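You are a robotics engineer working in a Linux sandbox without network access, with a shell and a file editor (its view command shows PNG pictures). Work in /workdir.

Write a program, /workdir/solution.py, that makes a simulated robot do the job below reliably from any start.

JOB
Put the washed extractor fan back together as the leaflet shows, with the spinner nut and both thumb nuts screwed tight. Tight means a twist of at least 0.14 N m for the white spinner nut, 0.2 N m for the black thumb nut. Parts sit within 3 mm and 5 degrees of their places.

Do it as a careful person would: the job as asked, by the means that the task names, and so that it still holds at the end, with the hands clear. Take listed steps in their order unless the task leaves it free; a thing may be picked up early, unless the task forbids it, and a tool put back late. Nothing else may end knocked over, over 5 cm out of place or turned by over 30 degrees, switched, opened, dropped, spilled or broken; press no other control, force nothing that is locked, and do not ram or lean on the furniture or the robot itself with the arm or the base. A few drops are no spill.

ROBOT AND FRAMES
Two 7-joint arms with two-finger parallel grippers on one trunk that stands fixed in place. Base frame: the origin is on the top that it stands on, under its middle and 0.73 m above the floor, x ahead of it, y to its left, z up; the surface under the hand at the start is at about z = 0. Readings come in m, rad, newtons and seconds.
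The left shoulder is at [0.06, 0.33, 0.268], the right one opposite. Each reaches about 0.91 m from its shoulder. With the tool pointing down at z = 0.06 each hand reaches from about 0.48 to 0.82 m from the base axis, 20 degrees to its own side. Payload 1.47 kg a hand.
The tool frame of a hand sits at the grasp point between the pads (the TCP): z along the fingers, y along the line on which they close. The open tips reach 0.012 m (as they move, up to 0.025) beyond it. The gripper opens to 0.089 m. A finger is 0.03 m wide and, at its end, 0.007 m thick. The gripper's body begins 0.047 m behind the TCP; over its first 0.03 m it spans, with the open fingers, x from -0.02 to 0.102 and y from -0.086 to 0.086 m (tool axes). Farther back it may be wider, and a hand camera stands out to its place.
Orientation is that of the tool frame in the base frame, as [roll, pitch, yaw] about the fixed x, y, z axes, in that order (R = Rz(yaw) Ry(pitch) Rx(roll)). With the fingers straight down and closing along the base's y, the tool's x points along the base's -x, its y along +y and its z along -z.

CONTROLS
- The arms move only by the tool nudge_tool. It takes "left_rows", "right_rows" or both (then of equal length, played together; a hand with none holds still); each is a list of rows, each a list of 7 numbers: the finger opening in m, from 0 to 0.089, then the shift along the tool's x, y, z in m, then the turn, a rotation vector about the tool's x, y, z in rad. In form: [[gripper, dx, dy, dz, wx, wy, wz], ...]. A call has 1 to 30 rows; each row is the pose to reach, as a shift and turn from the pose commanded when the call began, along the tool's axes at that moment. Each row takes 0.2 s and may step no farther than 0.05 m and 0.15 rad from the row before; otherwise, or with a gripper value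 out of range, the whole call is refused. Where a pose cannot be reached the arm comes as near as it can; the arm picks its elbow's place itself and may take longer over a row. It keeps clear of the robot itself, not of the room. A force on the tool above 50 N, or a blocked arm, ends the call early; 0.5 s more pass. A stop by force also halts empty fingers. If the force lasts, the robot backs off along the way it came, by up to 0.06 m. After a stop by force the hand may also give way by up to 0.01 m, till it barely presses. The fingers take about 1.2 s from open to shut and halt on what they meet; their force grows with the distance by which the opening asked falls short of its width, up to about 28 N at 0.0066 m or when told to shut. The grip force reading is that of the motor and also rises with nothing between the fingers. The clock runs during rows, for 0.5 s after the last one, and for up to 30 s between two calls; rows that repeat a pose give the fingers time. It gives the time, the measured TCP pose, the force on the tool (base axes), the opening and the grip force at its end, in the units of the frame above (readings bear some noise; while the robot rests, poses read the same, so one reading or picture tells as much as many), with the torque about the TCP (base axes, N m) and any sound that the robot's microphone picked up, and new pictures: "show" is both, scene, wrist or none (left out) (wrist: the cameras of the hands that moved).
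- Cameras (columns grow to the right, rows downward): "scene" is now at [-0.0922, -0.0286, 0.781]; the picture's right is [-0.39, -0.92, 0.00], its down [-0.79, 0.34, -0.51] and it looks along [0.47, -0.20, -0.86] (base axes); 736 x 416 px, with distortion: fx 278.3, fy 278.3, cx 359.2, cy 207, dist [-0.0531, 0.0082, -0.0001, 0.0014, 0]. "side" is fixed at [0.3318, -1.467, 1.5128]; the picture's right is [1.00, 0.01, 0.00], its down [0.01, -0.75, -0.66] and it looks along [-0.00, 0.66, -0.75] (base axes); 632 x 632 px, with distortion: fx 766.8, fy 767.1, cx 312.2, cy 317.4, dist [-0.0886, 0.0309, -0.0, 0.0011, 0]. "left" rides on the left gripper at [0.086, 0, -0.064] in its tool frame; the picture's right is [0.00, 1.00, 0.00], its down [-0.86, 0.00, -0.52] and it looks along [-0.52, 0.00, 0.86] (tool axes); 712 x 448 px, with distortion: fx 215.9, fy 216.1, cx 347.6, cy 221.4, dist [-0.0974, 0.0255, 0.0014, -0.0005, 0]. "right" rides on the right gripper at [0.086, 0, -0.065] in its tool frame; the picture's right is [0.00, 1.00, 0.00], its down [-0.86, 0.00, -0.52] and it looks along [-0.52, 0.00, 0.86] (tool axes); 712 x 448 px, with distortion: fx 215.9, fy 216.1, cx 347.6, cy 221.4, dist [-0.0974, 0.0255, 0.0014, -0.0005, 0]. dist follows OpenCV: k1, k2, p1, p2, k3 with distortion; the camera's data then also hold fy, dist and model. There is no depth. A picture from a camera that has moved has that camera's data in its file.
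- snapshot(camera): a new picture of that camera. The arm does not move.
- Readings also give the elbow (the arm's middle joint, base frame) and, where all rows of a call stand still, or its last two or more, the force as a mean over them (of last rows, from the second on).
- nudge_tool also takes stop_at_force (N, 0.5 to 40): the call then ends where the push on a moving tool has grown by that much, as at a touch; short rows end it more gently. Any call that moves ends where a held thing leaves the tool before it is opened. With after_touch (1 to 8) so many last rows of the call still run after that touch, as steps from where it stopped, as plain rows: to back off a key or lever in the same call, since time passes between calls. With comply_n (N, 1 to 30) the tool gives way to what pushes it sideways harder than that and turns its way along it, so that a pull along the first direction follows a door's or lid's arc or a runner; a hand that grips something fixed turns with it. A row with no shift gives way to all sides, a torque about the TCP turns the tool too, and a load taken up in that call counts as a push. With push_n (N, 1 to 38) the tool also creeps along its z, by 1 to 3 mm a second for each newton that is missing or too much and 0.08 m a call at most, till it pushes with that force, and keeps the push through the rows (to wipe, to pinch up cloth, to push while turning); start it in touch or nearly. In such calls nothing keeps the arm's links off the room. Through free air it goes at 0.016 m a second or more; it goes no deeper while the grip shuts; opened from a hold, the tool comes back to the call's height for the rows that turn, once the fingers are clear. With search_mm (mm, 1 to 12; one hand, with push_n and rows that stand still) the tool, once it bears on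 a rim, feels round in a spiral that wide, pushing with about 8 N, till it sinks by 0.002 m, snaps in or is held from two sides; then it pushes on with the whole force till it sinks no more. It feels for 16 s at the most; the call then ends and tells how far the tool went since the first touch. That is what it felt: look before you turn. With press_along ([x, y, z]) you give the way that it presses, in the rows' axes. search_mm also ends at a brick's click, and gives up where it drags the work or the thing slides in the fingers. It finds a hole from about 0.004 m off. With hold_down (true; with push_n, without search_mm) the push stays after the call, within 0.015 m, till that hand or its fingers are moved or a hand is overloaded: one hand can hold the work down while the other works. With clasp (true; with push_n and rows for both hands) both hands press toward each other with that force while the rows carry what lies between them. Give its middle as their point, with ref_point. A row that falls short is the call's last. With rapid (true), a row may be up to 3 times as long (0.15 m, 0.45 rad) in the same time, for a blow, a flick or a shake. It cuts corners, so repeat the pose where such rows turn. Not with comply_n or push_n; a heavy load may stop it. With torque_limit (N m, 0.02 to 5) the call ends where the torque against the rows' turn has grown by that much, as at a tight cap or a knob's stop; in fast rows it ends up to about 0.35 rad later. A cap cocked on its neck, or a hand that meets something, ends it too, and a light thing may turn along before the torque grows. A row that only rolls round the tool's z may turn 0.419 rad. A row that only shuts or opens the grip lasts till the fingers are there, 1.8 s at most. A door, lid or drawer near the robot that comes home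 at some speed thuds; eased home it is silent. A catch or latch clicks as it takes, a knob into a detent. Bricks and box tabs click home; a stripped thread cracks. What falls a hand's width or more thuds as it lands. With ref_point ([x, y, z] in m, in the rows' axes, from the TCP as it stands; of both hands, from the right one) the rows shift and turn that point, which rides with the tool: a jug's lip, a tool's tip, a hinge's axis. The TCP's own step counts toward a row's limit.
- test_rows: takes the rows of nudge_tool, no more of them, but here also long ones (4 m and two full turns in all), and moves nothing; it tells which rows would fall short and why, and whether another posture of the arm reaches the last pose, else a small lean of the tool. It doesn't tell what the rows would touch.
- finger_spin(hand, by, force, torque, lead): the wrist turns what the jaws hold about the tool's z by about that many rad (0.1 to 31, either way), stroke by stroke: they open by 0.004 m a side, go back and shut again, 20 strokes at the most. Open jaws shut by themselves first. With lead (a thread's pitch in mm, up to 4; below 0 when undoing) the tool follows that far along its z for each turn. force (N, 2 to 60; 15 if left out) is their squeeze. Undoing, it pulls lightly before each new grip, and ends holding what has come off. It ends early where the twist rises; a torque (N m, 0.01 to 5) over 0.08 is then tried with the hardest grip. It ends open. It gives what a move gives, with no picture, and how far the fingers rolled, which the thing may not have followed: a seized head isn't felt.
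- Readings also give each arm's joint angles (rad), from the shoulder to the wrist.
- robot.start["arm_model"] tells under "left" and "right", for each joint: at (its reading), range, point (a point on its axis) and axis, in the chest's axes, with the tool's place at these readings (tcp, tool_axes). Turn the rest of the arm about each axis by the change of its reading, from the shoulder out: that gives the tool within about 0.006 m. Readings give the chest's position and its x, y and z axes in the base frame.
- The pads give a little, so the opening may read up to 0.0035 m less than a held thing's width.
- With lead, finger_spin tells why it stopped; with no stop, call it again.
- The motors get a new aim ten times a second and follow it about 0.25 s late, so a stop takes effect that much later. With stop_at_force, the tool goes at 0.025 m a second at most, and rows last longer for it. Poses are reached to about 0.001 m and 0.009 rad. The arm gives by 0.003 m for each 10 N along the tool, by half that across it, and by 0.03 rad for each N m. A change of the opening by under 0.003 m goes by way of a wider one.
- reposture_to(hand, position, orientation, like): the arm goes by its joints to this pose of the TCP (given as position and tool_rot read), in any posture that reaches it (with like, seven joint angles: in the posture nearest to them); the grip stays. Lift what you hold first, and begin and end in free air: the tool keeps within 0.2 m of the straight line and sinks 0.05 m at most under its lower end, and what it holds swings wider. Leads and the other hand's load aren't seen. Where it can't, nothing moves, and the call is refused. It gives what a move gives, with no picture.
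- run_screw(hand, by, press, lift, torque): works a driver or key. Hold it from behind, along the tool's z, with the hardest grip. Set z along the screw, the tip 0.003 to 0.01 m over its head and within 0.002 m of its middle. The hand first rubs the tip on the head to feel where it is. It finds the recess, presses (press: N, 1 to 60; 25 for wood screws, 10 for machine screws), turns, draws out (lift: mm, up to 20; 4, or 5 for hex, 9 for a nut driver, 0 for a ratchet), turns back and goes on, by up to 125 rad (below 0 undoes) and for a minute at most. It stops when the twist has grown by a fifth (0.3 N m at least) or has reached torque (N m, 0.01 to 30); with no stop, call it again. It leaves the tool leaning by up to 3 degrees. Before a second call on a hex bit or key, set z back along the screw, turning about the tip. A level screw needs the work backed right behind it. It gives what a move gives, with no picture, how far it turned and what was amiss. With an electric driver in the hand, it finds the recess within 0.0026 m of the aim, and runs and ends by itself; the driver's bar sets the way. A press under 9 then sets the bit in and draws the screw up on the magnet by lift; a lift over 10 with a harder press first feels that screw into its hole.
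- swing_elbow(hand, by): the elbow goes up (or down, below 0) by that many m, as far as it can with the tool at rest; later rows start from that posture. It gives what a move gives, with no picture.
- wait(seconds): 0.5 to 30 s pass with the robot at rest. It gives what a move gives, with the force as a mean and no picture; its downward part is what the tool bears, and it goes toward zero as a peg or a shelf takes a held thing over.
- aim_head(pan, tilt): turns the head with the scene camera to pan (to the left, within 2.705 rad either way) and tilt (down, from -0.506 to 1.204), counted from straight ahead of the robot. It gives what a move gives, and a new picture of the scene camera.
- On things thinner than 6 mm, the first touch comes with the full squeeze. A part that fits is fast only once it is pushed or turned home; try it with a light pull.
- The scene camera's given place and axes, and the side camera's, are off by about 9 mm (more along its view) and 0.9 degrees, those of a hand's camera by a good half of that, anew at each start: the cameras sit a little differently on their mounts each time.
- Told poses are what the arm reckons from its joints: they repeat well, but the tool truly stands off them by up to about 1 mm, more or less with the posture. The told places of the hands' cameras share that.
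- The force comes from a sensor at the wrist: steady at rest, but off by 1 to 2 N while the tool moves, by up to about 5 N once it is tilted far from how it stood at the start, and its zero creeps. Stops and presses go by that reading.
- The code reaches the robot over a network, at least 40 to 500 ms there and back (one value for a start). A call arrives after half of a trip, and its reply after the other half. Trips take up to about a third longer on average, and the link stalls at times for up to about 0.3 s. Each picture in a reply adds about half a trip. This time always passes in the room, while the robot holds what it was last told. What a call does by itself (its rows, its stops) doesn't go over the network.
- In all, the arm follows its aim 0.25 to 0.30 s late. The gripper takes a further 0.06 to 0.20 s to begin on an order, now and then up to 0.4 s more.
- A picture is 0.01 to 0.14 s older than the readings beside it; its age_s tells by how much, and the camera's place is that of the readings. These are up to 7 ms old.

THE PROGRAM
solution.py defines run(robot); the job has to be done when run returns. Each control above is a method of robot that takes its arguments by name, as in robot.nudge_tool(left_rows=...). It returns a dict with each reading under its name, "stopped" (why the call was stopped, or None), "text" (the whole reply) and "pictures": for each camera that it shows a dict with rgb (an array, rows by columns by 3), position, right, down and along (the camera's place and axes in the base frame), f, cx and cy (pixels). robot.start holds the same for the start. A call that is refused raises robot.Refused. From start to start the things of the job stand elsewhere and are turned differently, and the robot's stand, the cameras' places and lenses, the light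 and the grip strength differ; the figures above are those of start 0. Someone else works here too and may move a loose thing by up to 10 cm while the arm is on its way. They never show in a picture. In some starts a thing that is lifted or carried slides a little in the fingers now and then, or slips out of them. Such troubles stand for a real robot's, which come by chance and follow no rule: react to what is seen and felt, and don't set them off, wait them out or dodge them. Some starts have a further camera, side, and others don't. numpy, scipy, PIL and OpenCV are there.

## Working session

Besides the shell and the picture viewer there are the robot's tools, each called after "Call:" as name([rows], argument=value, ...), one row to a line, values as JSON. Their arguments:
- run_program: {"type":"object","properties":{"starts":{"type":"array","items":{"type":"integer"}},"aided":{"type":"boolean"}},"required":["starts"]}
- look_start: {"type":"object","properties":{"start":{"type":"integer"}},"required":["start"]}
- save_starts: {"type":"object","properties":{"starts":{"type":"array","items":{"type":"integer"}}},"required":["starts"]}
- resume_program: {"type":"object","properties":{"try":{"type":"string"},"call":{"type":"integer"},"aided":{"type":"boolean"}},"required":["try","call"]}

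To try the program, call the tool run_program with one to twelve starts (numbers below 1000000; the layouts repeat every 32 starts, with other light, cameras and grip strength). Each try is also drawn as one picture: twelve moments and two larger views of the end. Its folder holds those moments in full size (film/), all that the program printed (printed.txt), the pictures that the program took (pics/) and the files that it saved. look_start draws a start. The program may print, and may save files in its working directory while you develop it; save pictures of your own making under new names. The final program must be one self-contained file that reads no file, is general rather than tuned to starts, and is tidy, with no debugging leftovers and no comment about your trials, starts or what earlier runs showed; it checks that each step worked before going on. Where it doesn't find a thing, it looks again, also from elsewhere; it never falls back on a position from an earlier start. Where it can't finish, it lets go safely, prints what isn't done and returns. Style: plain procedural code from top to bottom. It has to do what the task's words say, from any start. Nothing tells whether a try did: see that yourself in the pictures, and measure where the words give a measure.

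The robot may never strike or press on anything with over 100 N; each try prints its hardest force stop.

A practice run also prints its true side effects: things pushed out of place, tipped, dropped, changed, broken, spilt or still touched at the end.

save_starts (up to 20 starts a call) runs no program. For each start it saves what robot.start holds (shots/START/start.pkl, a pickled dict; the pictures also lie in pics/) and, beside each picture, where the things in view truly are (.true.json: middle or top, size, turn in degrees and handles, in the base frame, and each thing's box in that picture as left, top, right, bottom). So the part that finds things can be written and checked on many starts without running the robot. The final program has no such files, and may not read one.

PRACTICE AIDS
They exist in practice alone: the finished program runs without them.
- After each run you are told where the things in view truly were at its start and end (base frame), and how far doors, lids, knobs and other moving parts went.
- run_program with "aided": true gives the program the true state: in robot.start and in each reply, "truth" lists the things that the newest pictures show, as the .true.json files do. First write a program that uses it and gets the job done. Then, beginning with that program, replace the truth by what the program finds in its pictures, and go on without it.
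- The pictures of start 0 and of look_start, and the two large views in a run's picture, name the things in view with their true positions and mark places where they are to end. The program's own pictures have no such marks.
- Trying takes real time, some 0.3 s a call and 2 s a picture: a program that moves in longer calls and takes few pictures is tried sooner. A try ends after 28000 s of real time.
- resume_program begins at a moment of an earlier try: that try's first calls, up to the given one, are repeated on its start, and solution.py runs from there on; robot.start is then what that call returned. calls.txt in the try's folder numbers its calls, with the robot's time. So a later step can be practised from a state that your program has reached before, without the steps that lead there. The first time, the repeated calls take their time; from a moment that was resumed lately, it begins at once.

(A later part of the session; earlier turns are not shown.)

Call:
run_program(starts=[2016,1012,116,2029,2030,2033,2034,2037,2039,2041,2043,2045], aided=true)

```text
start 2016: the program ran to its end; ended at 1256 s after 680 calls; force stops 0; side effects: none; picture: runs/043_start2016/film.png
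truly, at the start (base frame, m): extractor fan frame middle [0.301, -0.201, 0.057], turned -90.0 degrees; black shaft collar middle [0.156, -0.462, 0.006], turned -16.0 degrees; blue propeller middle [0.266, -0.415, 0.017], turned -90.0 degrees; orange oil trap middle [0.376, -0.384, 0.019], turned 82.0 degrees; white front panel middle [0.308, 0.054, 0.015], turned -90.0 degrees; cream louvre slat middle [0.202, -0.59, 0.014], turned -90.0 degrees; cream louvre slat middle [0.224, -0.59, 0.014], turned -90.0 degrees; cream louvre slat middle [0.246, -0.59, 0.014], turned -90.0 degrees; cream louvre slat middle [0.268, -0.59, 0.014], turned -90.0 degrees; cream louvre slat middle [0.29, -0.59, 0.014], turned -90.0 degrees; cream louvre slat middle [0.312, -0.59, 0.014], turned -90.0 degrees; cream louvre slat middle [0.334, -0.59, 0.014], turned -90.0 degrees; silver clamp bar middle [0.308, 0.259, 0.02], turned -90.0 degrees; silver clamp bar middle [0.308, 0.203, 0.02], turned -90.0 degrees; white spinner nut middle [0.526, -0.532, 0.01], turned -6.0 degrees; black thumb nut middle [0.399, -0.516, 0.012], turned 44.0 degrees
truly, at the end (base frame, m): extractor fan frame middle [0.301, -0.201, 0.057], turned -90.0 degrees; black shaft collar middle [0.322, -0.201, 0.034], turned -92.0 degrees; blue propeller middle [0.322, -0.199, 0.053], turned 1.0 degrees; orange oil trap middle [0.19, -0.2, 0.059], turned -90.0 degrees; white front panel middle [0.323, -0.201, 0.095], turned -90.0 degrees; cream louvre slat middle [0.367, -0.202, 0.099], turned -90.0 degrees; cream louvre slat middle [0.301, -0.201, 0.098], turned -90.0 degrees; cream louvre slat middle [0.323, -0.201, 0.099], turned -90.0 degrees; cream louvre slat middle [0.345, -0.202, 0.099], turned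 -90.0 degrees; cream louvre slat middle [0.257, -0.201, 0.099], turned -90.0 degrees; cream louvre slat middle [0.389, -0.201, 0.099], turned -90.0 degrees; cream louvre slat middle [0.279, -0.201, 0.099], turned -90.0 degrees; silver clamp bar middle [0.324, -0.103, 0.105], turned -90.0 degrees; silver clamp bar middle [0.322, -0.299, 0.105], turned -90.0 degrees; white spinner nut middle [0.322, -0.201, 0.077], turned 146.0 degrees; black thumb nut middle [0.321, -0.299, 0.11], turned 98.0 degrees
The fan is put together and its three nuts are tight.

start 1012: the program ran to its end; ended at 1154 s after 662 calls; force stops 0; side effects: none; picture: runs/043_start1012/film.png
truly, at the start (base frame, m): extractor fan frame middle [0.307, 0.0, 0.057], turned -90.0 degrees; black shaft collar middle [0.488, -0.416, 0.006], turned -123.0 degrees; blue propeller middle [0.281, -0.206, 0.017], turned 0.0 degrees; orange oil trap middle [0.405, -0.425, 0.019], turned -90.0 degrees; white front panel middle [0.307, 0.255, 0.015], turned -90.0 degrees; cream louvre slat middle [0.202, -0.39, 0.014], turned -90.0 degrees; cream louvre slat middle [0.224, -0.39, 0.014], turned -90.0 degrees; cream louvre slat middle [0.246, -0.39, 0.014], turned -90.0 degrees; cream louvre slat middle [0.268, -0.39, 0.014], turned -90.0 degrees; cream louvre slat middle [0.29, -0.39, 0.014], turned -90.0 degrees; cream louvre slat middle [0.312, -0.39, 0.014], turned -90.0 degrees; cream louvre slat middle [0.334, -0.39, 0.014], turned -90.0 degrees; silver clamp bar middle [0.308, 0.46, 0.02], turned -90.0 degrees; silver clamp bar middle [0.308, 0.404, 0.02], turned -90.0 degrees; white spinner nut middle [0.145, -0.147, 0.01], turned 97.0 degrees; black thumb nut middle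 [0.503, -0.355, 0.008], turned 84.0 degrees
truly, at the end (base frame, m): extractor fan frame middle [0.306, -0.001, 0.057], turned -90.0 degrees; black shaft collar middle [0.328, -0.002, 0.034], turned -113.0 degrees; blue propeller middle [0.326, 0.0, 0.053], turned 43.0 degrees; orange oil trap middle [0.194, 0.0, 0.059], turned 89.0 degrees; white front panel middle [0.326, -0.002, 0.095], turned -90.0 degrees; cream louvre slat middle [0.304, -0.002, 0.099], turned -91.0 degrees; cream louvre slat middle [0.37, -0.003, 0.099], turned -90.0 degrees; cream louvre slat middle [0.282, -0.003, 0.099], turned -90.0 degrees; cream louvre slat middle [0.326, -0.002, 0.099], turned -90.0 degrees; cream louvre slat middle [0.392, -0.003, 0.099], turned -90.0 degrees; cream louvre slat middle [0.26, -0.002, 0.099], turned -91.0 degrees; cream louvre slat middle [0.348, -0.003, 0.099], turned -90.0 degrees; silver clamp bar middle [0.328, 0.095, 0.105], turned -91.0 degrees; silver clamp bar middle [0.326, -0.101, 0.105], turned -91.0 degrees; white spinner nut middle [0.328, -0.002, 0.077], turned -179.0 degrees; black thumb nut middle [0.328, 0.096, 0.11], turned 156.0 degrees
The fan is put together and its three nuts are tight.

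start 116: the program ran to its end; ended at 1206 s after 683 calls; force stops 0; side effects: none; picture: runs/043_start116/film.png
truly, at the start (base frame, m): extractor fan frame middle [0.307, 0.0, 0.057], turned -90.0 degrees; black shaft collar middle [0.488, -0.416, 0.006], turned -123.0 degrees; blue propeller middle [0.281, -0.206, 0.017], turned 0.0 degrees; orange oil trap middle [0.405, -0.425, 0.019], turned -90.0 degrees; white front panel middle [0.307, 0.255, 0.015], turned -90.0 degrees; cream louvre slat middle [0.202, -0.39, 0.014], turned -90.0 degrees; cream louvre slat middle [0.224, -0.39, 0.014], turned -90.0 degrees; cream louvre slat middle [0.246, -0.39, 0.014], turned -90.0 degrees; cream louvre slat middle [0.268, -0.39, 0.014], turned -90.0 degrees; cream louvre slat middle [0.29, -0.39, 0.014], turned -90.0 degrees; cream louvre slat middle [0.312, -0.39, 0.014], turned -90.0 degrees; cream louvre slat middle [0.334, -0.39, 0.014], turned -90.0 degrees; silver clamp bar middle [0.308, 0.46, 0.02], turned -90.0 degrees; silver clamp bar middle [0.308, 0.404, 0.02], turned -90.0 degrees; white spinner nut middle [0.145, -0.147, 0.01], turned 97.0 degrees; black thumb nut middle [0.503, -0.355, 0.008], turned 84.0 degrees
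truly, at the end (base frame, m): extractor fan frame middle [0.307, 0.0, 0.057], turned -90.0 degrees; blue propeller middle [0.327, 0.001, 0.053], turned 44.0 degrees; orange oil trap middle [0.196, -0.001, 0.059], turned 91.0 degrees; white front panel middle [0.329, 0.0, 0.095], turned -89.0 degrees; cream louvre slat middle [0.395, 0.0, 0.099], turned -89.0 degrees; cream louvre slat middle [0.328, -0.001, 0.099], turned -89.0 degrees; cream louvre slat middle [0.351, 0.001, 0.099], turned -89.0 degrees; cream louvre slat middle [0.263, -0.001, 0.099], turned -89.0 degrees; cream louvre slat middle [0.373, 0.0, 0.099], turned -89.0 degrees; cream louvre slat middle [0.285, -0.001, 0.099], turned -89.0 degrees; cream louvre slat middle [0.307, 0.0, 0.099], turned -89.0 degrees; silver clamp bar middle [0.33, -0.099, 0.105], turned -89.0 degrees; silver clamp bar middle [0.329, 0.098, 0.105], turned -89.0 degrees; white spinner nut middle [0.329, 0.0, 0.077], turned 129.0 degrees; black thumb nut middle [0.328, 0.098, 0.11], turned 157.0 degrees; black thumb nut middle [0.329, -0.098, 0.11], turned -160.0 degrees
the slat does not go into its place; trying again
The fan is put together and its three nuts are tight.

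start 2029: the program ran to its end; ended at 1148 s after 634 calls; force stops 0; side effects: none; picture: runs/043_start2029/film.png
truly, at the start (base frame, m): extractor fan frame middle [0.307, -0.2, 0.057], turned -90.0 degrees; black shaft collar middle [0.385, -0.461, 0.01], turned 135.0 degrees; blue propeller middle [0.266, -0.415, 0.017], turned -90.0 degrees; orange oil trap middle [0.394, -0.625, 0.019], turned -33.0 degrees; white front panel middle [0.308, 0.054, 0.015], turned -90.0 degrees; cream louvre slat middle [0.202, -0.59, 0.014], turned -90.0 degrees; cream louvre slat middle [0.224, -0.59, 0.014], turned -90.0 degrees; cream louvre slat middle [0.246, -0.59, 0.014], turned -90.0 degrees; cream louvre slat middle [0.268, -0.59, 0.014], turned -90.0 degrees; cream louvre slat middle [0.29, -0.59, 0.014], turned -90.0 degrees; cream louvre slat middle [0.312, -0.59, 0.014], turned -90.0 degrees; cream louvre slat middle [0.334, -0.59, 0.014], turned -90.0 degrees; silver clamp bar middle [0.308, 0.259, 0.02], turned -90.0 degrees; silver clamp bar middle [0.308, 0.203, 0.02], turned -90.0 degrees; white spinner nut middle [0.478, -0.53, 0.01], turned -42.0 degrees; black thumb nut middle [0.506, -0.602, 0.008], turned 47.0 degrees
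truly, at the end (base frame, m): extractor fan frame middle [0.308, -0.2, 0.057], turned -90.0 degrees; black shaft collar middle [0.33, -0.2, 0.034], turned -134.0 degrees; blue propeller middle [0.33, -0.198, 0.053], turned -1.0 degrees; orange oil trap middle [0.197, -0.2, 0.059], turned 90.0 degrees; white front panel middle [0.329, -0.2, 0.095], turned -90.0 degrees; cream louvre slat middle [0.373, -0.2, 0.099], turned -90.0 degrees; cream louvre slat middle [0.307, -0.201, 0.099], turned -90.0 degrees; cream louvre slat middle [0.396, -0.2, 0.099], turned -90.0 degrees; cream louvre slat middle [0.351, -0.201, 0.099], turned -90.0 degrees; cream louvre slat middle [0.329, -0.2, 0.099], turned -90.0 degrees; cream louvre slat middle [0.286, -0.2, 0.099], turned -90.0 degrees; cream louvre slat middle [0.263, -0.2, 0.099], turned -90.0 degrees; silver clamp bar middle [0.328, -0.103, 0.105], turned -90.0 degrees; silver clamp bar middle [0.329, -0.299, 0.105], turned -90.0 degrees; white spinner nut middle [0.329, -0.2, 0.077], turned 7.0 degrees; black thumb nut middle [0.329, -0.102, 0.11], turned 165.0 degrees
The fan is put together and its three nuts are tight.

start 2030: the program ran to its end; ended at 1469 s after 738 calls; force stops 0; side effects: none; picture: runs/043_start2030/film.png
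truly, at the start (base frame, m): extractor fan frame middle [0.307, -0.2, 0.057], turned -90.0 degrees; black shaft collar middle [0.403, -0.37, 0.01], turned -90.0 degrees; blue propeller middle [0.266, -0.415, 0.017], turned -90.0 degrees; orange oil trap middle [0.405, -0.625, 0.019], turned -90.0 degrees; white front panel middle [0.303, 0.059, 0.015], turned -91.0 degrees; cream louvre slat middle [0.202, -0.59, 0.014], turned -90.0 degrees; cream louvre slat middle [0.224, -0.59, 0.014], turned -90.0 degrees; cream louvre slat middle [0.246, -0.59, 0.014], turned -90.0 degrees; cream louvre slat middle [0.268, -0.59, 0.014], turned -90.0 degrees; cream louvre slat middle [0.29, -0.59, 0.014], turned -90.0 degrees; cream louvre slat middle [0.312, -0.59, 0.014], turned -90.0 degrees; cream louvre slat middle [0.334, -0.59, 0.014], turned -90.0 degrees; silver clamp bar middle [0.306, 0.264, 0.02], turned -91.0 degrees; silver clamp bar middle [0.305, 0.208, 0.02], turned -91.0 degrees; white spinner nut middle [0.134, -0.396, 0.01], turned -145.0 degrees; black thumb nut middle [0.151, -0.492, 0.008], turned -63.0 degrees
truly, at the end (base frame, m): extractor fan frame middle [0.307, -0.2, 0.057], turned -90.0 degrees; black shaft collar middle [0.328, -0.2, 0.034], turned 35.0 degrees; blue propeller middle [0.328, -0.199, 0.053], turned 2.0 degrees; orange oil trap middle [0.195, -0.199, 0.059], turned 90.0 degrees; white front panel middle [0.328, -0.201, 0.095], turned -91.0 degrees; cream louvre slat middle [0.372, -0.202, 0.099], turned -91.0 degrees; cream louvre slat middle [0.284, -0.2, 0.099], turned -91.0 degrees; cream louvre slat middle [0.328, -0.202, 0.099], turned -91.0 degrees; cream louvre slat middle [0.394, -0.203, 0.099], turned -91.0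 degrees; cream louvre slat middle [0.306, -0.201, 0.099], turned -91.0 degrees; cream louvre slat middle [0.262, -0.2, 0.099], turned -91.0 degrees; cream louvre slat middle [0.35, -0.202, 0.099], turned -91.0 degrees; silver clamp bar middle [0.33, -0.103, 0.105], turned -91.0 degrees; silver clamp bar middle [0.327, -0.299, 0.105], turned -91.0 degrees; white spinner nut middle [0.328, -0.201, 0.077], turned 137.0 degrees; black thumb nut middle [0.329, -0.103, 0.11], turned -47.0 degrees
the spinner nut is no longer where it was; trying again
the slat does not go into its place; trying again
the slat does not go into its place; trying again
the slat does not go into its place; trying again
the slat does not go into its place; trying again
the slat does not go into its place; trying again
The fan is put together and its three nuts are tight.

start 2033: the program ran to its end; ended at 1200 s after 664 calls; force stops 0; side effects: none; picture: runs/043_start2033/film.png
truly, at the start (base frame, m): extractor fan frame middle [0.307, -0.2, 0.057], turned -90.0 degrees; black shaft collar middle [0.144, -0.224, 0.006], turned 3.0 degrees; blue propeller middle [0.266, -0.415, 0.017], turned -90.0 degrees; orange oil trap middle [0.13, -0.601, 0.015], turned 89.0 degrees; white front panel middle [0.308, 0.054, 0.015], turned -90.0 degrees; cream louvre slat middle [0.202, -0.59, 0.014], turned -90.0 degrees; cream louvre slat middle [0.224, -0.59, 0.014], turned -90.0 degrees; cream louvre slat middle [0.246, -0.59, 0.014], turned -90.0 degrees; cream louvre slat middle [0.268, -0.59, 0.014], turned -90.0 degrees; cream louvre slat middle [0.29, -0.59, 0.014], turned -90.0 degrees; cream louvre slat middle [0.312, -0.59, 0.014], turned -90.0 degrees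; cream louvre slat middle [0.334, -0.59, 0.014], turned -90.0 degrees; silver clamp bar middle [0.308, 0.259, 0.02], turned -90.0 degrees; silver clamp bar middle [0.308, 0.203, 0.02], turned -90.0 degrees; white spinner nut middle [0.518, -0.532, 0.01], turned 173.0 degrees; black thumb nut middle [0.406, -0.653, 0.012], turned -124.0 degrees
truly, at the end (base frame, m): extractor fan frame middle [0.307, -0.2, 0.057], turned -91.0 degrees; black shaft collar middle [0.329, -0.2, 0.034], turned -47.0 degrees; blue propeller middle [0.331, -0.2, 0.053], turned -88.0 degrees; orange oil trap middle [0.196, -0.2, 0.059], turned -90.0 degrees; white front panel middle [0.329, -0.2, 0.095], turned -91.0 degrees; cream louvre slat middle [0.329, -0.199, 0.099], turned -91.0 degrees; cream louvre slat middle [0.395, -0.201, 0.099], turned -91.0 degrees; cream louvre slat middle [0.351, -0.2, 0.099], turned -91.0 degrees; cream louvre slat middle [0.285, -0.198, 0.099], turned -91.0 degrees; cream louvre slat middle [0.373, -0.201, 0.099], turned -91.0 degrees; cream louvre slat middle [0.307, -0.2, 0.099], turned -91.0 degrees; cream louvre slat middle [0.263, -0.199, 0.099], turned -91.0 degrees; silver clamp bar middle [0.328, -0.298, 0.105], turned -91.0 degrees; silver clamp bar middle [0.33, -0.102, 0.105], turned -91.0 degrees; white spinner nut middle [0.328, -0.2, 0.077], turned -57.0 degrees; black thumb nut middle [0.327, -0.298, 0.11], turned -23.0 degrees
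the collar slipped out of the fingers; trying again
The fan is put together and its three nuts are tight.

start 2034: the program ran to its end; ended at 1551 s after 718 calls; force stops 0; side effects: none; picture: runs/043_start2034/film.png
truly, at the start (base frame, m): extractor fan frame middle [0.307, -0.2, 0.057], turned -90.0 degrees; black shaft collar middle [0.367, -0.353, 0.01], turned -123.0 degrees; blue propeller middle [0.266, -0.415, 0.017], turned -90.0 degrees; orange oil trap middle [0.404, -0.542, 0.019], turned 80.0 degrees; white front panel middle [0.308, 0.054, 0.015], turned -90.0 degrees; cream louvre slat middle [0.202, -0.59, 0.014], turned -90.0 degrees; cream louvre slat middle [0.224, -0.59, 0.014], turned -90.0 degrees; cream louvre slat middle [0.246, -0.59, 0.014], turned -90.0 degrees; cream louvre slat middle [0.268, -0.59, 0.014], turned -90.0 degrees; cream louvre slat middle [0.29, -0.59, 0.014], turned -90.0 degrees; cream louvre slat middle [0.312, -0.59, 0.014], turned -90.0 degrees; cream louvre slat middle [0.334, -0.59, 0.014], turned -90.0 degrees; silver clamp bar middle [0.308, 0.259, 0.02], turned -90.0 degrees; silver clamp bar middle [0.308, 0.203, 0.02], turned -90.0 degrees; white spinner nut middle [0.403, -0.425, 0.014], turned -90.0 degrees; black thumb nut middle [0.069, -0.508, 0.008], turned -28.0 degrees
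truly, at the end (base frame, m): extractor fan frame middle [0.307, -0.2, 0.057], turned -90.0 degrees; black shaft collar middle [0.328, -0.2, 0.034], turned -22.0 degrees; blue propeller middle [0.325, -0.199, 0.053], turned 68.0 degrees; orange oil trap middle [0.195, -0.201, 0.059], turned -89.0 degrees; white front panel middle [0.328, -0.201, 0.095], turned -89.0 degrees; cream louvre slat middle [0.394, -0.2, 0.099], turned -89.0 degrees; cream louvre slat middle [0.351, -0.201, 0.099], turned -89.0 degrees; cream louvre slat middle [0.328, -0.202, 0.099], turned -89.0 degrees; cream louvre slat middle [0.284, -0.202, 0.099], turned -89.0 degrees; cream louvre slat middle [0.307, -0.202, 0.099], turned -89.0 degrees; cream louvre slat middle [0.372, -0.2, 0.099], turned -89.0 degrees; cream louvre slat middle [0.263, -0.202, 0.099], turned -89.0 degrees; silver clamp bar middle [0.33, -0.299, 0.105], turned -89.0 degrees; silver clamp bar middle [0.327, -0.103, 0.105], turned -89.0 degrees; white spinner nut middle [0.328, -0.2, 0.077], turned -53.0 degrees; black thumb nut middle [0.329, -0.298, 0.11], turned 33.0 degrees
The fan is put together and its three nuts are tight.

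start 2037: the program ran to its end; ended at 1475 s after 700 calls; force stops 0; side effects: none; picture: runs/043_start2037/film.png
truly, at the start (base frame, m): extractor fan frame middle [0.307, -0.2, 0.057], turned -90.0 degrees; black shaft collar middle [0.372, -0.35, 0.01], turned -26.0 degrees; blue propeller middle [0.264, -0.416, 0.017], turned -90.0 degrees; orange oil trap middle [0.403, -0.627, 0.019], turned -90.0 degrees; white front panel middle [0.308, 0.054, 0.015], turned -90.0 degrees; cream louvre slat middle [0.2, -0.591, 0.014], turned -90.0 degrees; cream louvre slat middle [0.222, -0.591, 0.014], turned -90.0 degrees; cream louvre slat middle [0.244, -0.591, 0.014], turned -90.0 degrees; cream louvre slat middle [0.266, -0.591, 0.014], turned -90.0 degrees; cream louvre slat middle [0.288, -0.591, 0.014], turned -90.0 degrees; cream louvre slat middle [0.31, -0.591, 0.014], turned -90.0 degrees; cream louvre slat middle [0.332, -0.591, 0.014], turned -90.0 degrees; silver clamp bar middle [0.308, 0.259, 0.02], turned -90.0 degrees; silver clamp bar middle [0.308, 0.203, 0.02], turned -90.0 degrees; white spinner nut middle [0.402, -0.427, 0.014], turned -90.0 degrees; black thumb nut middle [0.471, -0.571, 0.008], turned 71.0 degrees
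truly, at the end (base frame, m): extractor fan frame middle [0.308, -0.2, 0.057], turned -91.0 degrees; black shaft collar middle [0.329, -0.2, 0.034], turned 45.0 degrees; blue propeller middle [0.332, -0.201, 0.053], turned -104.0 degrees; orange oil trap middle [0.197, -0.198, 0.059], turned 89.0 degrees; white front panel middle [0.329, -0.2, 0.095], turned -92.0 degrees; cream louvre slat middle [0.351, -0.201, 0.099], turned -92.0 degrees; cream louvre slat middle [0.307, -0.2, 0.099], turned -92.0 degrees; cream louvre slat middle [0.395, -0.203, 0.099], turned -91.0 degrees; cream louvre slat middle [0.373, -0.202, 0.099], turned -92.0 degrees; cream louvre slat middle [0.285, -0.2, 0.099], turned -92.0 degrees; cream louvre slat middle [0.33, -0.2, 0.099], turned -92.0 degrees; cream louvre slat middle [0.263, -0.2, 0.099], turned -92.0 degrees; silver clamp bar middle [0.332, -0.103, 0.105], turned -92.0 degrees; silver clamp bar middle [0.327, -0.299, 0.105], turned -91.0 degrees; white spinner nut middle [0.329, -0.201, 0.077], turned -43.0 degrees; black thumb nut middle [0.331, -0.103, 0.11], turned 124.0 degrees
the propeller slipped out of the fingers; trying again
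the slat does not go into its place; trying again
the slat does not go into its place; trying again
the thumb nut is no longer where it was; trying again
The fan is put together and its three nuts are tight.

start 2039: the program ran to its end; ended at 1371 s after 660 calls; force stops 0; side effects: none; picture: runs/043_start2039/film.png
truly, at the start (base frame, m): extractor fan frame middle [0.357, 0.05, 0.057], turned -90.0 degrees; black shaft collar middle [0.425, -0.097, 0.01], turned 77.0 degrees; blue propeller middle [0.316, -0.165, 0.017], turned -90.0 degrees; orange oil trap middle [0.455, -0.375, 0.019], turned -90.0 degrees; white front panel middle [0.358, 0.304, 0.015], turned -90.0 degrees; cream louvre slat middle [0.252, -0.34, 0.014], turned -90.0 degrees; cream louvre slat middle [0.274, -0.34, 0.014], turned -90.0 degrees; cream louvre slat middle [0.296, -0.34, 0.014], turned -90.0 degrees; cream louvre slat middle [0.318, -0.34, 0.014], turned -90.0 degrees; cream louvre slat middle [0.34, -0.34, 0.014], turned -90.0 degrees; cream louvre slat middle [0.362, -0.34, 0.014], turned -90.0 degrees; cream louvre slat middle [0.384, -0.34, 0.014], turned -90.0 degrees; silver clamp bar middle [0.358, 0.509, 0.02], turned -90.0 degrees; silver clamp bar middle [0.358, 0.453, 0.02], turned -90.0 degrees; white spinner nut middle [0.139, -0.134, 0.01], turned 137.0 degrees; black thumb nut middle [0.551, -0.251, 0.008], turned 11.0 degrees
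truly, at the end (base frame, m): extractor fan frame middle [0.357, 0.05, 0.057], turned -90.0 degrees; black shaft collar middle [0.378, 0.049, 0.034], turned 157.0 degrees; blue propeller middle [0.381, 0.05, 0.053], turned -75.0 degrees; orange oil trap middle [0.247, 0.051, 0.059], turned 90.0 degrees; white front panel middle [0.379, 0.05, 0.095], turned -90.0 degrees; cream louvre slat middle [0.401, 0.051, 0.099], turned -90.0 degrees; cream louvre slat middle [0.423, 0.05, 0.099], turned -90.0 degrees; cream louvre slat middle [0.445, 0.051, 0.099], turned -90.0 degrees; cream louvre slat middle [0.314, 0.051, 0.099], turned -90.0 degrees; cream louvre slat middle [0.379, 0.049, 0.099], turned -90.0 degrees; cream louvre slat middle [0.335, 0.05, 0.099], turned -90.0 degrees; cream louvre slat middle [0.357, 0.051, 0.099], turned -90.0 degrees; silver clamp bar middle [0.379, 0.148, 0.105], turned -90.0 degrees; silver clamp bar middle [0.378, -0.048, 0.105], turned -90.0 degrees; white spinner nut middle [0.379, 0.05, 0.077], turned 108.0 degrees; black thumb nut middle [0.379, 0.148, 0.11], turned 35.0 degrees
The fan is put together and its three nuts are tight.

start 2041: the program ran to its end; ended at 1309 s after 711 calls; force stops 0; side effects: none; picture: runs/043_start2041/film.png
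truly, at the start (base frame, m): extractor fan frame middle [0.357, -0.2, 0.057], turned -90.0 degrees; black shaft collar middle [0.453, -0.37, 0.01], turned -90.0 degrees; blue propeller middle [0.316, -0.415, 0.017], turned -90.0 degrees; orange oil trap middle [0.428, -0.509, 0.019], turned 71.0 degrees; white front panel middle [0.358, 0.054, 0.015], turned -90.0 degrees; cream louvre slat middle [0.252, -0.59, 0.014], turned -90.0 degrees; cream louvre slat middle [0.274, -0.59, 0.014], turned -90.0 degrees; cream louvre slat middle [0.296, -0.59, 0.014], turned -90.0 degrees; cream louvre slat middle [0.318, -0.59, 0.014], turned -90.0 degrees; cream louvre slat middle [0.34, -0.59, 0.014], turned -90.0 degrees; cream louvre slat middle [0.362, -0.59, 0.014], turned -90.0 degrees; cream louvre slat middle [0.384, -0.59, 0.014], turned -90.0 degrees; silver clamp bar middle [0.358, 0.259, 0.02], turned -90.0 degrees; silver clamp bar middle [0.358, 0.203, 0.02], turned -90.0 degrees; white spinner nut middle [0.453, -0.425, 0.014], turned -90.0 degrees; black thumb nut middle [0.567, -0.585, 0.008], turned -12.0 degrees
truly, at the end (base frame, m): extractor fan frame middle [0.358, -0.2, 0.057], turned -90.0 degrees; black shaft collar middle [0.379, -0.2, 0.034], turned -2.0 degrees; blue propeller middle [0.379, -0.197, 0.053], turned 9.0 degrees; orange oil trap middle [0.246, -0.2, 0.059], turned -91.0 degrees; white front panel middle [0.379, -0.2, 0.095], turned -90.0 degrees; cream louvre slat middle [0.357, -0.2, 0.099], turned -90.0 degrees; cream louvre slat middle [0.379, -0.2, 0.099], turned -90.0 degrees; cream louvre slat middle [0.313, -0.201, 0.099], turned -90.0 degrees; cream louvre slat middle [0.423, -0.2, 0.099], turned -90.0 degrees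; cream louvre slat middle [0.401, -0.2, 0.099], turned -90.0 degrees; cream louvre slat middle [0.445, -0.2, 0.099], turned -90.0 degrees; cream louvre slat middle [0.335, -0.2, 0.099], turned -90.0 degrees; silver clamp bar middle [0.378, -0.102, 0.105], turned -90.0 degrees; silver clamp bar middle [0.38, -0.298, 0.105], turned -90.0 degrees; white spinner nut middle [0.379, -0.2, 0.077], turned -52.0 degrees; black thumb nut middle [0.379, -0.102, 0.11], turned 93.0 degrees
no hold is within reach; trying again
no hold is within reach; trying again
The fan is put together and its three nuts are tight.

start 2043: the program ran to its end; ended at 1261 s after 690 calls; force stops 0; side effects: none; picture: runs/043_start2043/film.png
truly, at the start (base frame, m): extractor fan frame middle [0.357, -0.2, 0.057], turned -90.0 degrees; black shaft collar middle [0.422, -0.49, 0.01], turned -135.0 degrees; blue propeller middle [0.316, -0.415, 0.017], turned -90.0 degrees; orange oil trap middle [0.451, -0.578, 0.019], turned -160.0 degrees; white front panel middle [0.358, 0.054, 0.015], turned -90.0 degrees; cream louvre slat middle [0.252, -0.59, 0.014], turned -90.0 degrees; cream louvre slat middle [0.274, -0.59, 0.014], turned -90.0 degrees; cream louvre slat middle [0.296, -0.59, 0.014], turned -90.0 degrees; cream louvre slat middle [0.318, -0.59, 0.014], turned -90.0 degrees; cream louvre slat middle [0.34, -0.59, 0.014], turned -90.0 degrees; cream louvre slat middle [0.362, -0.59, 0.014], turned -90.0 degrees; cream louvre slat middle [0.384, -0.59, 0.014], turned -90.0 degrees; silver clamp bar middle [0.358, 0.259, 0.02], turned -90.0 degrees; silver clamp bar middle [0.358, 0.203, 0.02], turned -90.0 degrees; white spinner nut middle [0.453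, -0.425, 0.014], turned -90.0 degrees; black thumb nut middle [0.103, -0.534, 0.008], turned -36.0 degrees
truly, at the end (base frame, m): extractor fan frame middle [0.357, -0.2, 0.057], turned -90.0 degrees; black shaft collar middle [0.379, -0.2, 0.034], turned -22.0 degrees; blue propeller middle [0.376, -0.199, 0.053], turned 67.0 degrees; orange oil trap middle [0.246, -0.2, 0.059], turned 90.0 degrees; white front panel middle [0.379, -0.201, 0.095], turned -91.0 degrees; cream louvre slat middle [0.423, -0.202, 0.099], turned -91.0 degrees; cream louvre slat middle [0.357, -0.2, 0.099], turned -91.0 degrees; cream louvre slat middle [0.401, -0.201, 0.099], turned -91.0 degrees; cream louvre slat middle [0.445, -0.202, 0.099], turned -91.0 degrees; cream louvre slat middle [0.335, -0.2, 0.099], turned -91.0 degrees; cream louvre slat middle [0.379, -0.2, 0.099], turned -91.0 degrees; cream louvre slat middle [0.313, -0.201, 0.099], turned -91.0 degrees; silver clamp bar middle [0.379, -0.103, 0.105], turned -91.0 degrees; silver clamp bar middle [0.378, -0.299, 0.105], turned -91.0 degrees; white spinner nut middle [0.379, -0.2, 0.077], turned -41.0 degrees; black thumb nut middle [0.379, -0.102, 0.11], turned 85.0 degrees
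the slat does not go into its place; trying again
the slat does not go into its place; trying again
the slat does not go into its place; trying again
The fan is put together and its three nuts are tight.

start 2045: the program ran to its end; ended at 1264 s after 715 calls; force stops 0; side effects: none; picture: runs/043_start2045/film.png
truly, at the start (base frame, m): extractor fan frame middle [0.307, -0.2, 0.057], turned -90.0 degrees; black shaft collar middle [0.365, -0.371, 0.01], turned -76.0 degrees; blue propeller middle [0.266, -0.415, 0.017], turned -90.0 degrees; orange oil trap middle [0.509, -0.651, 0.015], turned -78.0 degrees; white front panel middle [0.308, 0.054, 0.015], turned -90.0 degrees; cream louvre slat middle [0.202, -0.59, 0.014], turned -90.0 degrees; cream louvre slat middle [0.224, -0.59, 0.014], turned -90.0 degrees; cream louvre slat middle [0.246, -0.59, 0.014], turned -90.0 degrees; cream louvre slat middle [0.268, -0.59, 0.014], turned -90.0 degrees; cream louvre slat middle [0.29, -0.59, 0.014], turned -90.0 degrees; cream louvre slat middle [0.312, -0.59, 0.014], turned -90.0 degrees; cream louvre slat middle [0.334, -0.59, 0.014], turned -90.0 degrees; silver clamp bar middle [0.308, 0.259, 0.02], turned -90.0 degrees; silver clamp bar middle [0.308, 0.203, 0.02], turned -90.0 degrees; white spinner nut middle [0.13, -0.465, 0.01], turned 32.0 degrees; black thumb nut middle [0.403, -0.59, 0.012], turned -42.0 degrees
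truly, at the end (base frame, m): extractor fan frame middle [0.305, -0.198, 0.057], turned -90.0 degrees; black shaft collar middle [0.327, -0.199, 0.034], turned 14.0 degrees; blue propeller middle [0.328, -0.196, 0.053], turned -30.0 degrees; orange oil trap middle [0.195, -0.197, 0.059], turned 90.0 degrees; white front panel middle [0.327, -0.198, 0.095], turned -90.0 degrees; cream louvre slat middle [0.371, -0.197, 0.099], turned -90.0 degrees; cream louvre slat middle [0.393, -0.198, 0.099], turned -90.0 degrees; cream louvre slat middle [0.283, -0.198, 0.099], turned -90.0 degrees; cream louvre slat middle [0.305, -0.198, 0.099], turned -90.0 degrees; cream louvre slat middle [0.349, -0.198, 0.099], turned -90.0 degrees; cream louvre slat middle [0.326, -0.197, 0.099], turned -90.0 degrees; cream louvre slat middle [0.261, -0.198, 0.099], turned -90.0 degrees; silver clamp bar middle [0.327, -0.295, 0.105], turned -90.0 degrees; silver clamp bar middle [0.327, -0.101, 0.105], turned -90.0 degrees; white spinner nut middle [0.327, -0.198, 0.077], turned -25.0 degrees; black thumb nut middle [0.326, -0.296, 0.11], turned 134.0 degrees
the spinner nut slipped out of the fingers; trying again
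the panel slipped out of the fingers; trying again
the panel slipped out of the fingers; trying again
the slat slipped out of the fingers; trying again
the clamp bar slipped out of the fingers; trying again
The fan is put together and its three nuts are tight.
```

```bash
cd /workdir && diff -r src src_043 && echo same; ls runs | tail -13; python3 tools/t_slatstat2.py 043 2>&1 | tail -40
```

```text
same
042_start2026
043_start1012
043_start116
043_start2016
043_start2029
043_start2030
043_start2033
043_start2034
043_start2037
043_start2039
043_start2041
043_start2043
043_start2045
96 84
043 1012  +0.0/-0.2 -0.0/+0.7 +0.0/+0.0 +0.0/+0.3 -0.0/+0.1 +0.0/+0.8 -0.0/+0.5
043 116   -0.0/+1.1p +0.0/-0.1 +0.0/-2.5 -0.0/-0.3F *+0.0/+0.0 +0.0/+0.4 +0.0/+0.2 +0.0/-0.2
043 2016  -0.0/+0.3p +0.0/-0.3p +0.0/+0.3p +0.0/+0.7 -0.0/+0.1p +0.0/+0.1p +0.0/+0.5p
043 2029  -0.0/+1.5p +0.0/+0.7 -0.0/+0.3p +0.0/+1.2 -0.0/+0.7 +0.0/+0.7p +0.0/+0.8
043 2030  -0.0/+0.5F *+0.0/+1.0p -0.0/+1.1F *+0.0/+0.8p +0.0/+1.2F *-0.0/+0.6p +0.0/+1.0F *+0.0/+0.8p +0.0/+0.7p +0.0/+0.8F *+0.0/+0.6p -0.0/-0.0
043 2033  +0.0/+0.3 +0.0/+0.1 +0.0/+0.8 +0.0/+0.1p +0.0/+1.4 +0.0/+0.4p +0.0/+0.3
043 2034  -0.0/+0.5 +0.0/+0.2 +0.0/+0.3p +0.0/+0.9p +0.0/+1.3 +0.0/+0.0 +0.0/+0.5
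043 2037  +0.0/+0.7F *-0.0/+0.4p +0.0/+0.4 +0.0/+0.6p +0.0/+0.3 -0.0/+1.1p +0.0/+0.8p +0.0/-0.4F *+0.0/-0.6p
043 2039  -0.0/+1.5p +0.0/+1.3 +0.0/+1.9p +0.0/+1.2 +0.0/+1.5p -0.0/+1.6p +0.0/+1.4p
043 2041  -0.0/+1.6p +0.0/+2.3 +0.0/+1.6 +0.0/+2.3p +0.0/+2.3 -0.0/+2.5p -0.0/+2.9
043 2043  +0.0/+1.0p +0.0/+1.6 +0.0/+1.0 +0.0/+1.2 +0.0/+0.8F *+0.0/+0.9 +0.0/+1.3F *+0.0/+1.8p +0.0/+1.7F *+0.0/+0.7p
043 2045  -0.0/+1.6 *-0.0/+1.5 -0.0/+1.8 +0.0/+1.1 +0.0/+0.9 +0.0/+0.8p +0.0/+2.1 +0.0/+1.4p
slid: [('043116', 57, np.float64(-2.5), np.float64(0.7), np.float64(0.3), 0), ('0432041', 65, np.float64(1.6), np.float64(-1.1), np.float64(-2.1), 0), ('0432041', 70, np.float64(2.3), np.float64(-1.0), np.float64(-0.5), 0), ('0432041', 80, np.float64(2.3), np.float64(-0.8), np.float64(-0.3), 0), ('0432041', 85, np.float64(2.3), np.float64(-0.2), np.float64(-0.5), 0), ('0432041', 90, np.float64(2.5), np.float64(-0.3), np.float64(-0.6), 0), ('0432041', 95, np.float64(2.9), np.float64(-0.3), np.float64(-1.4), 0), ('0432045', 86, np.float64(2.1), np.float64(0.3), np.float64(-0.2), 0)]
```

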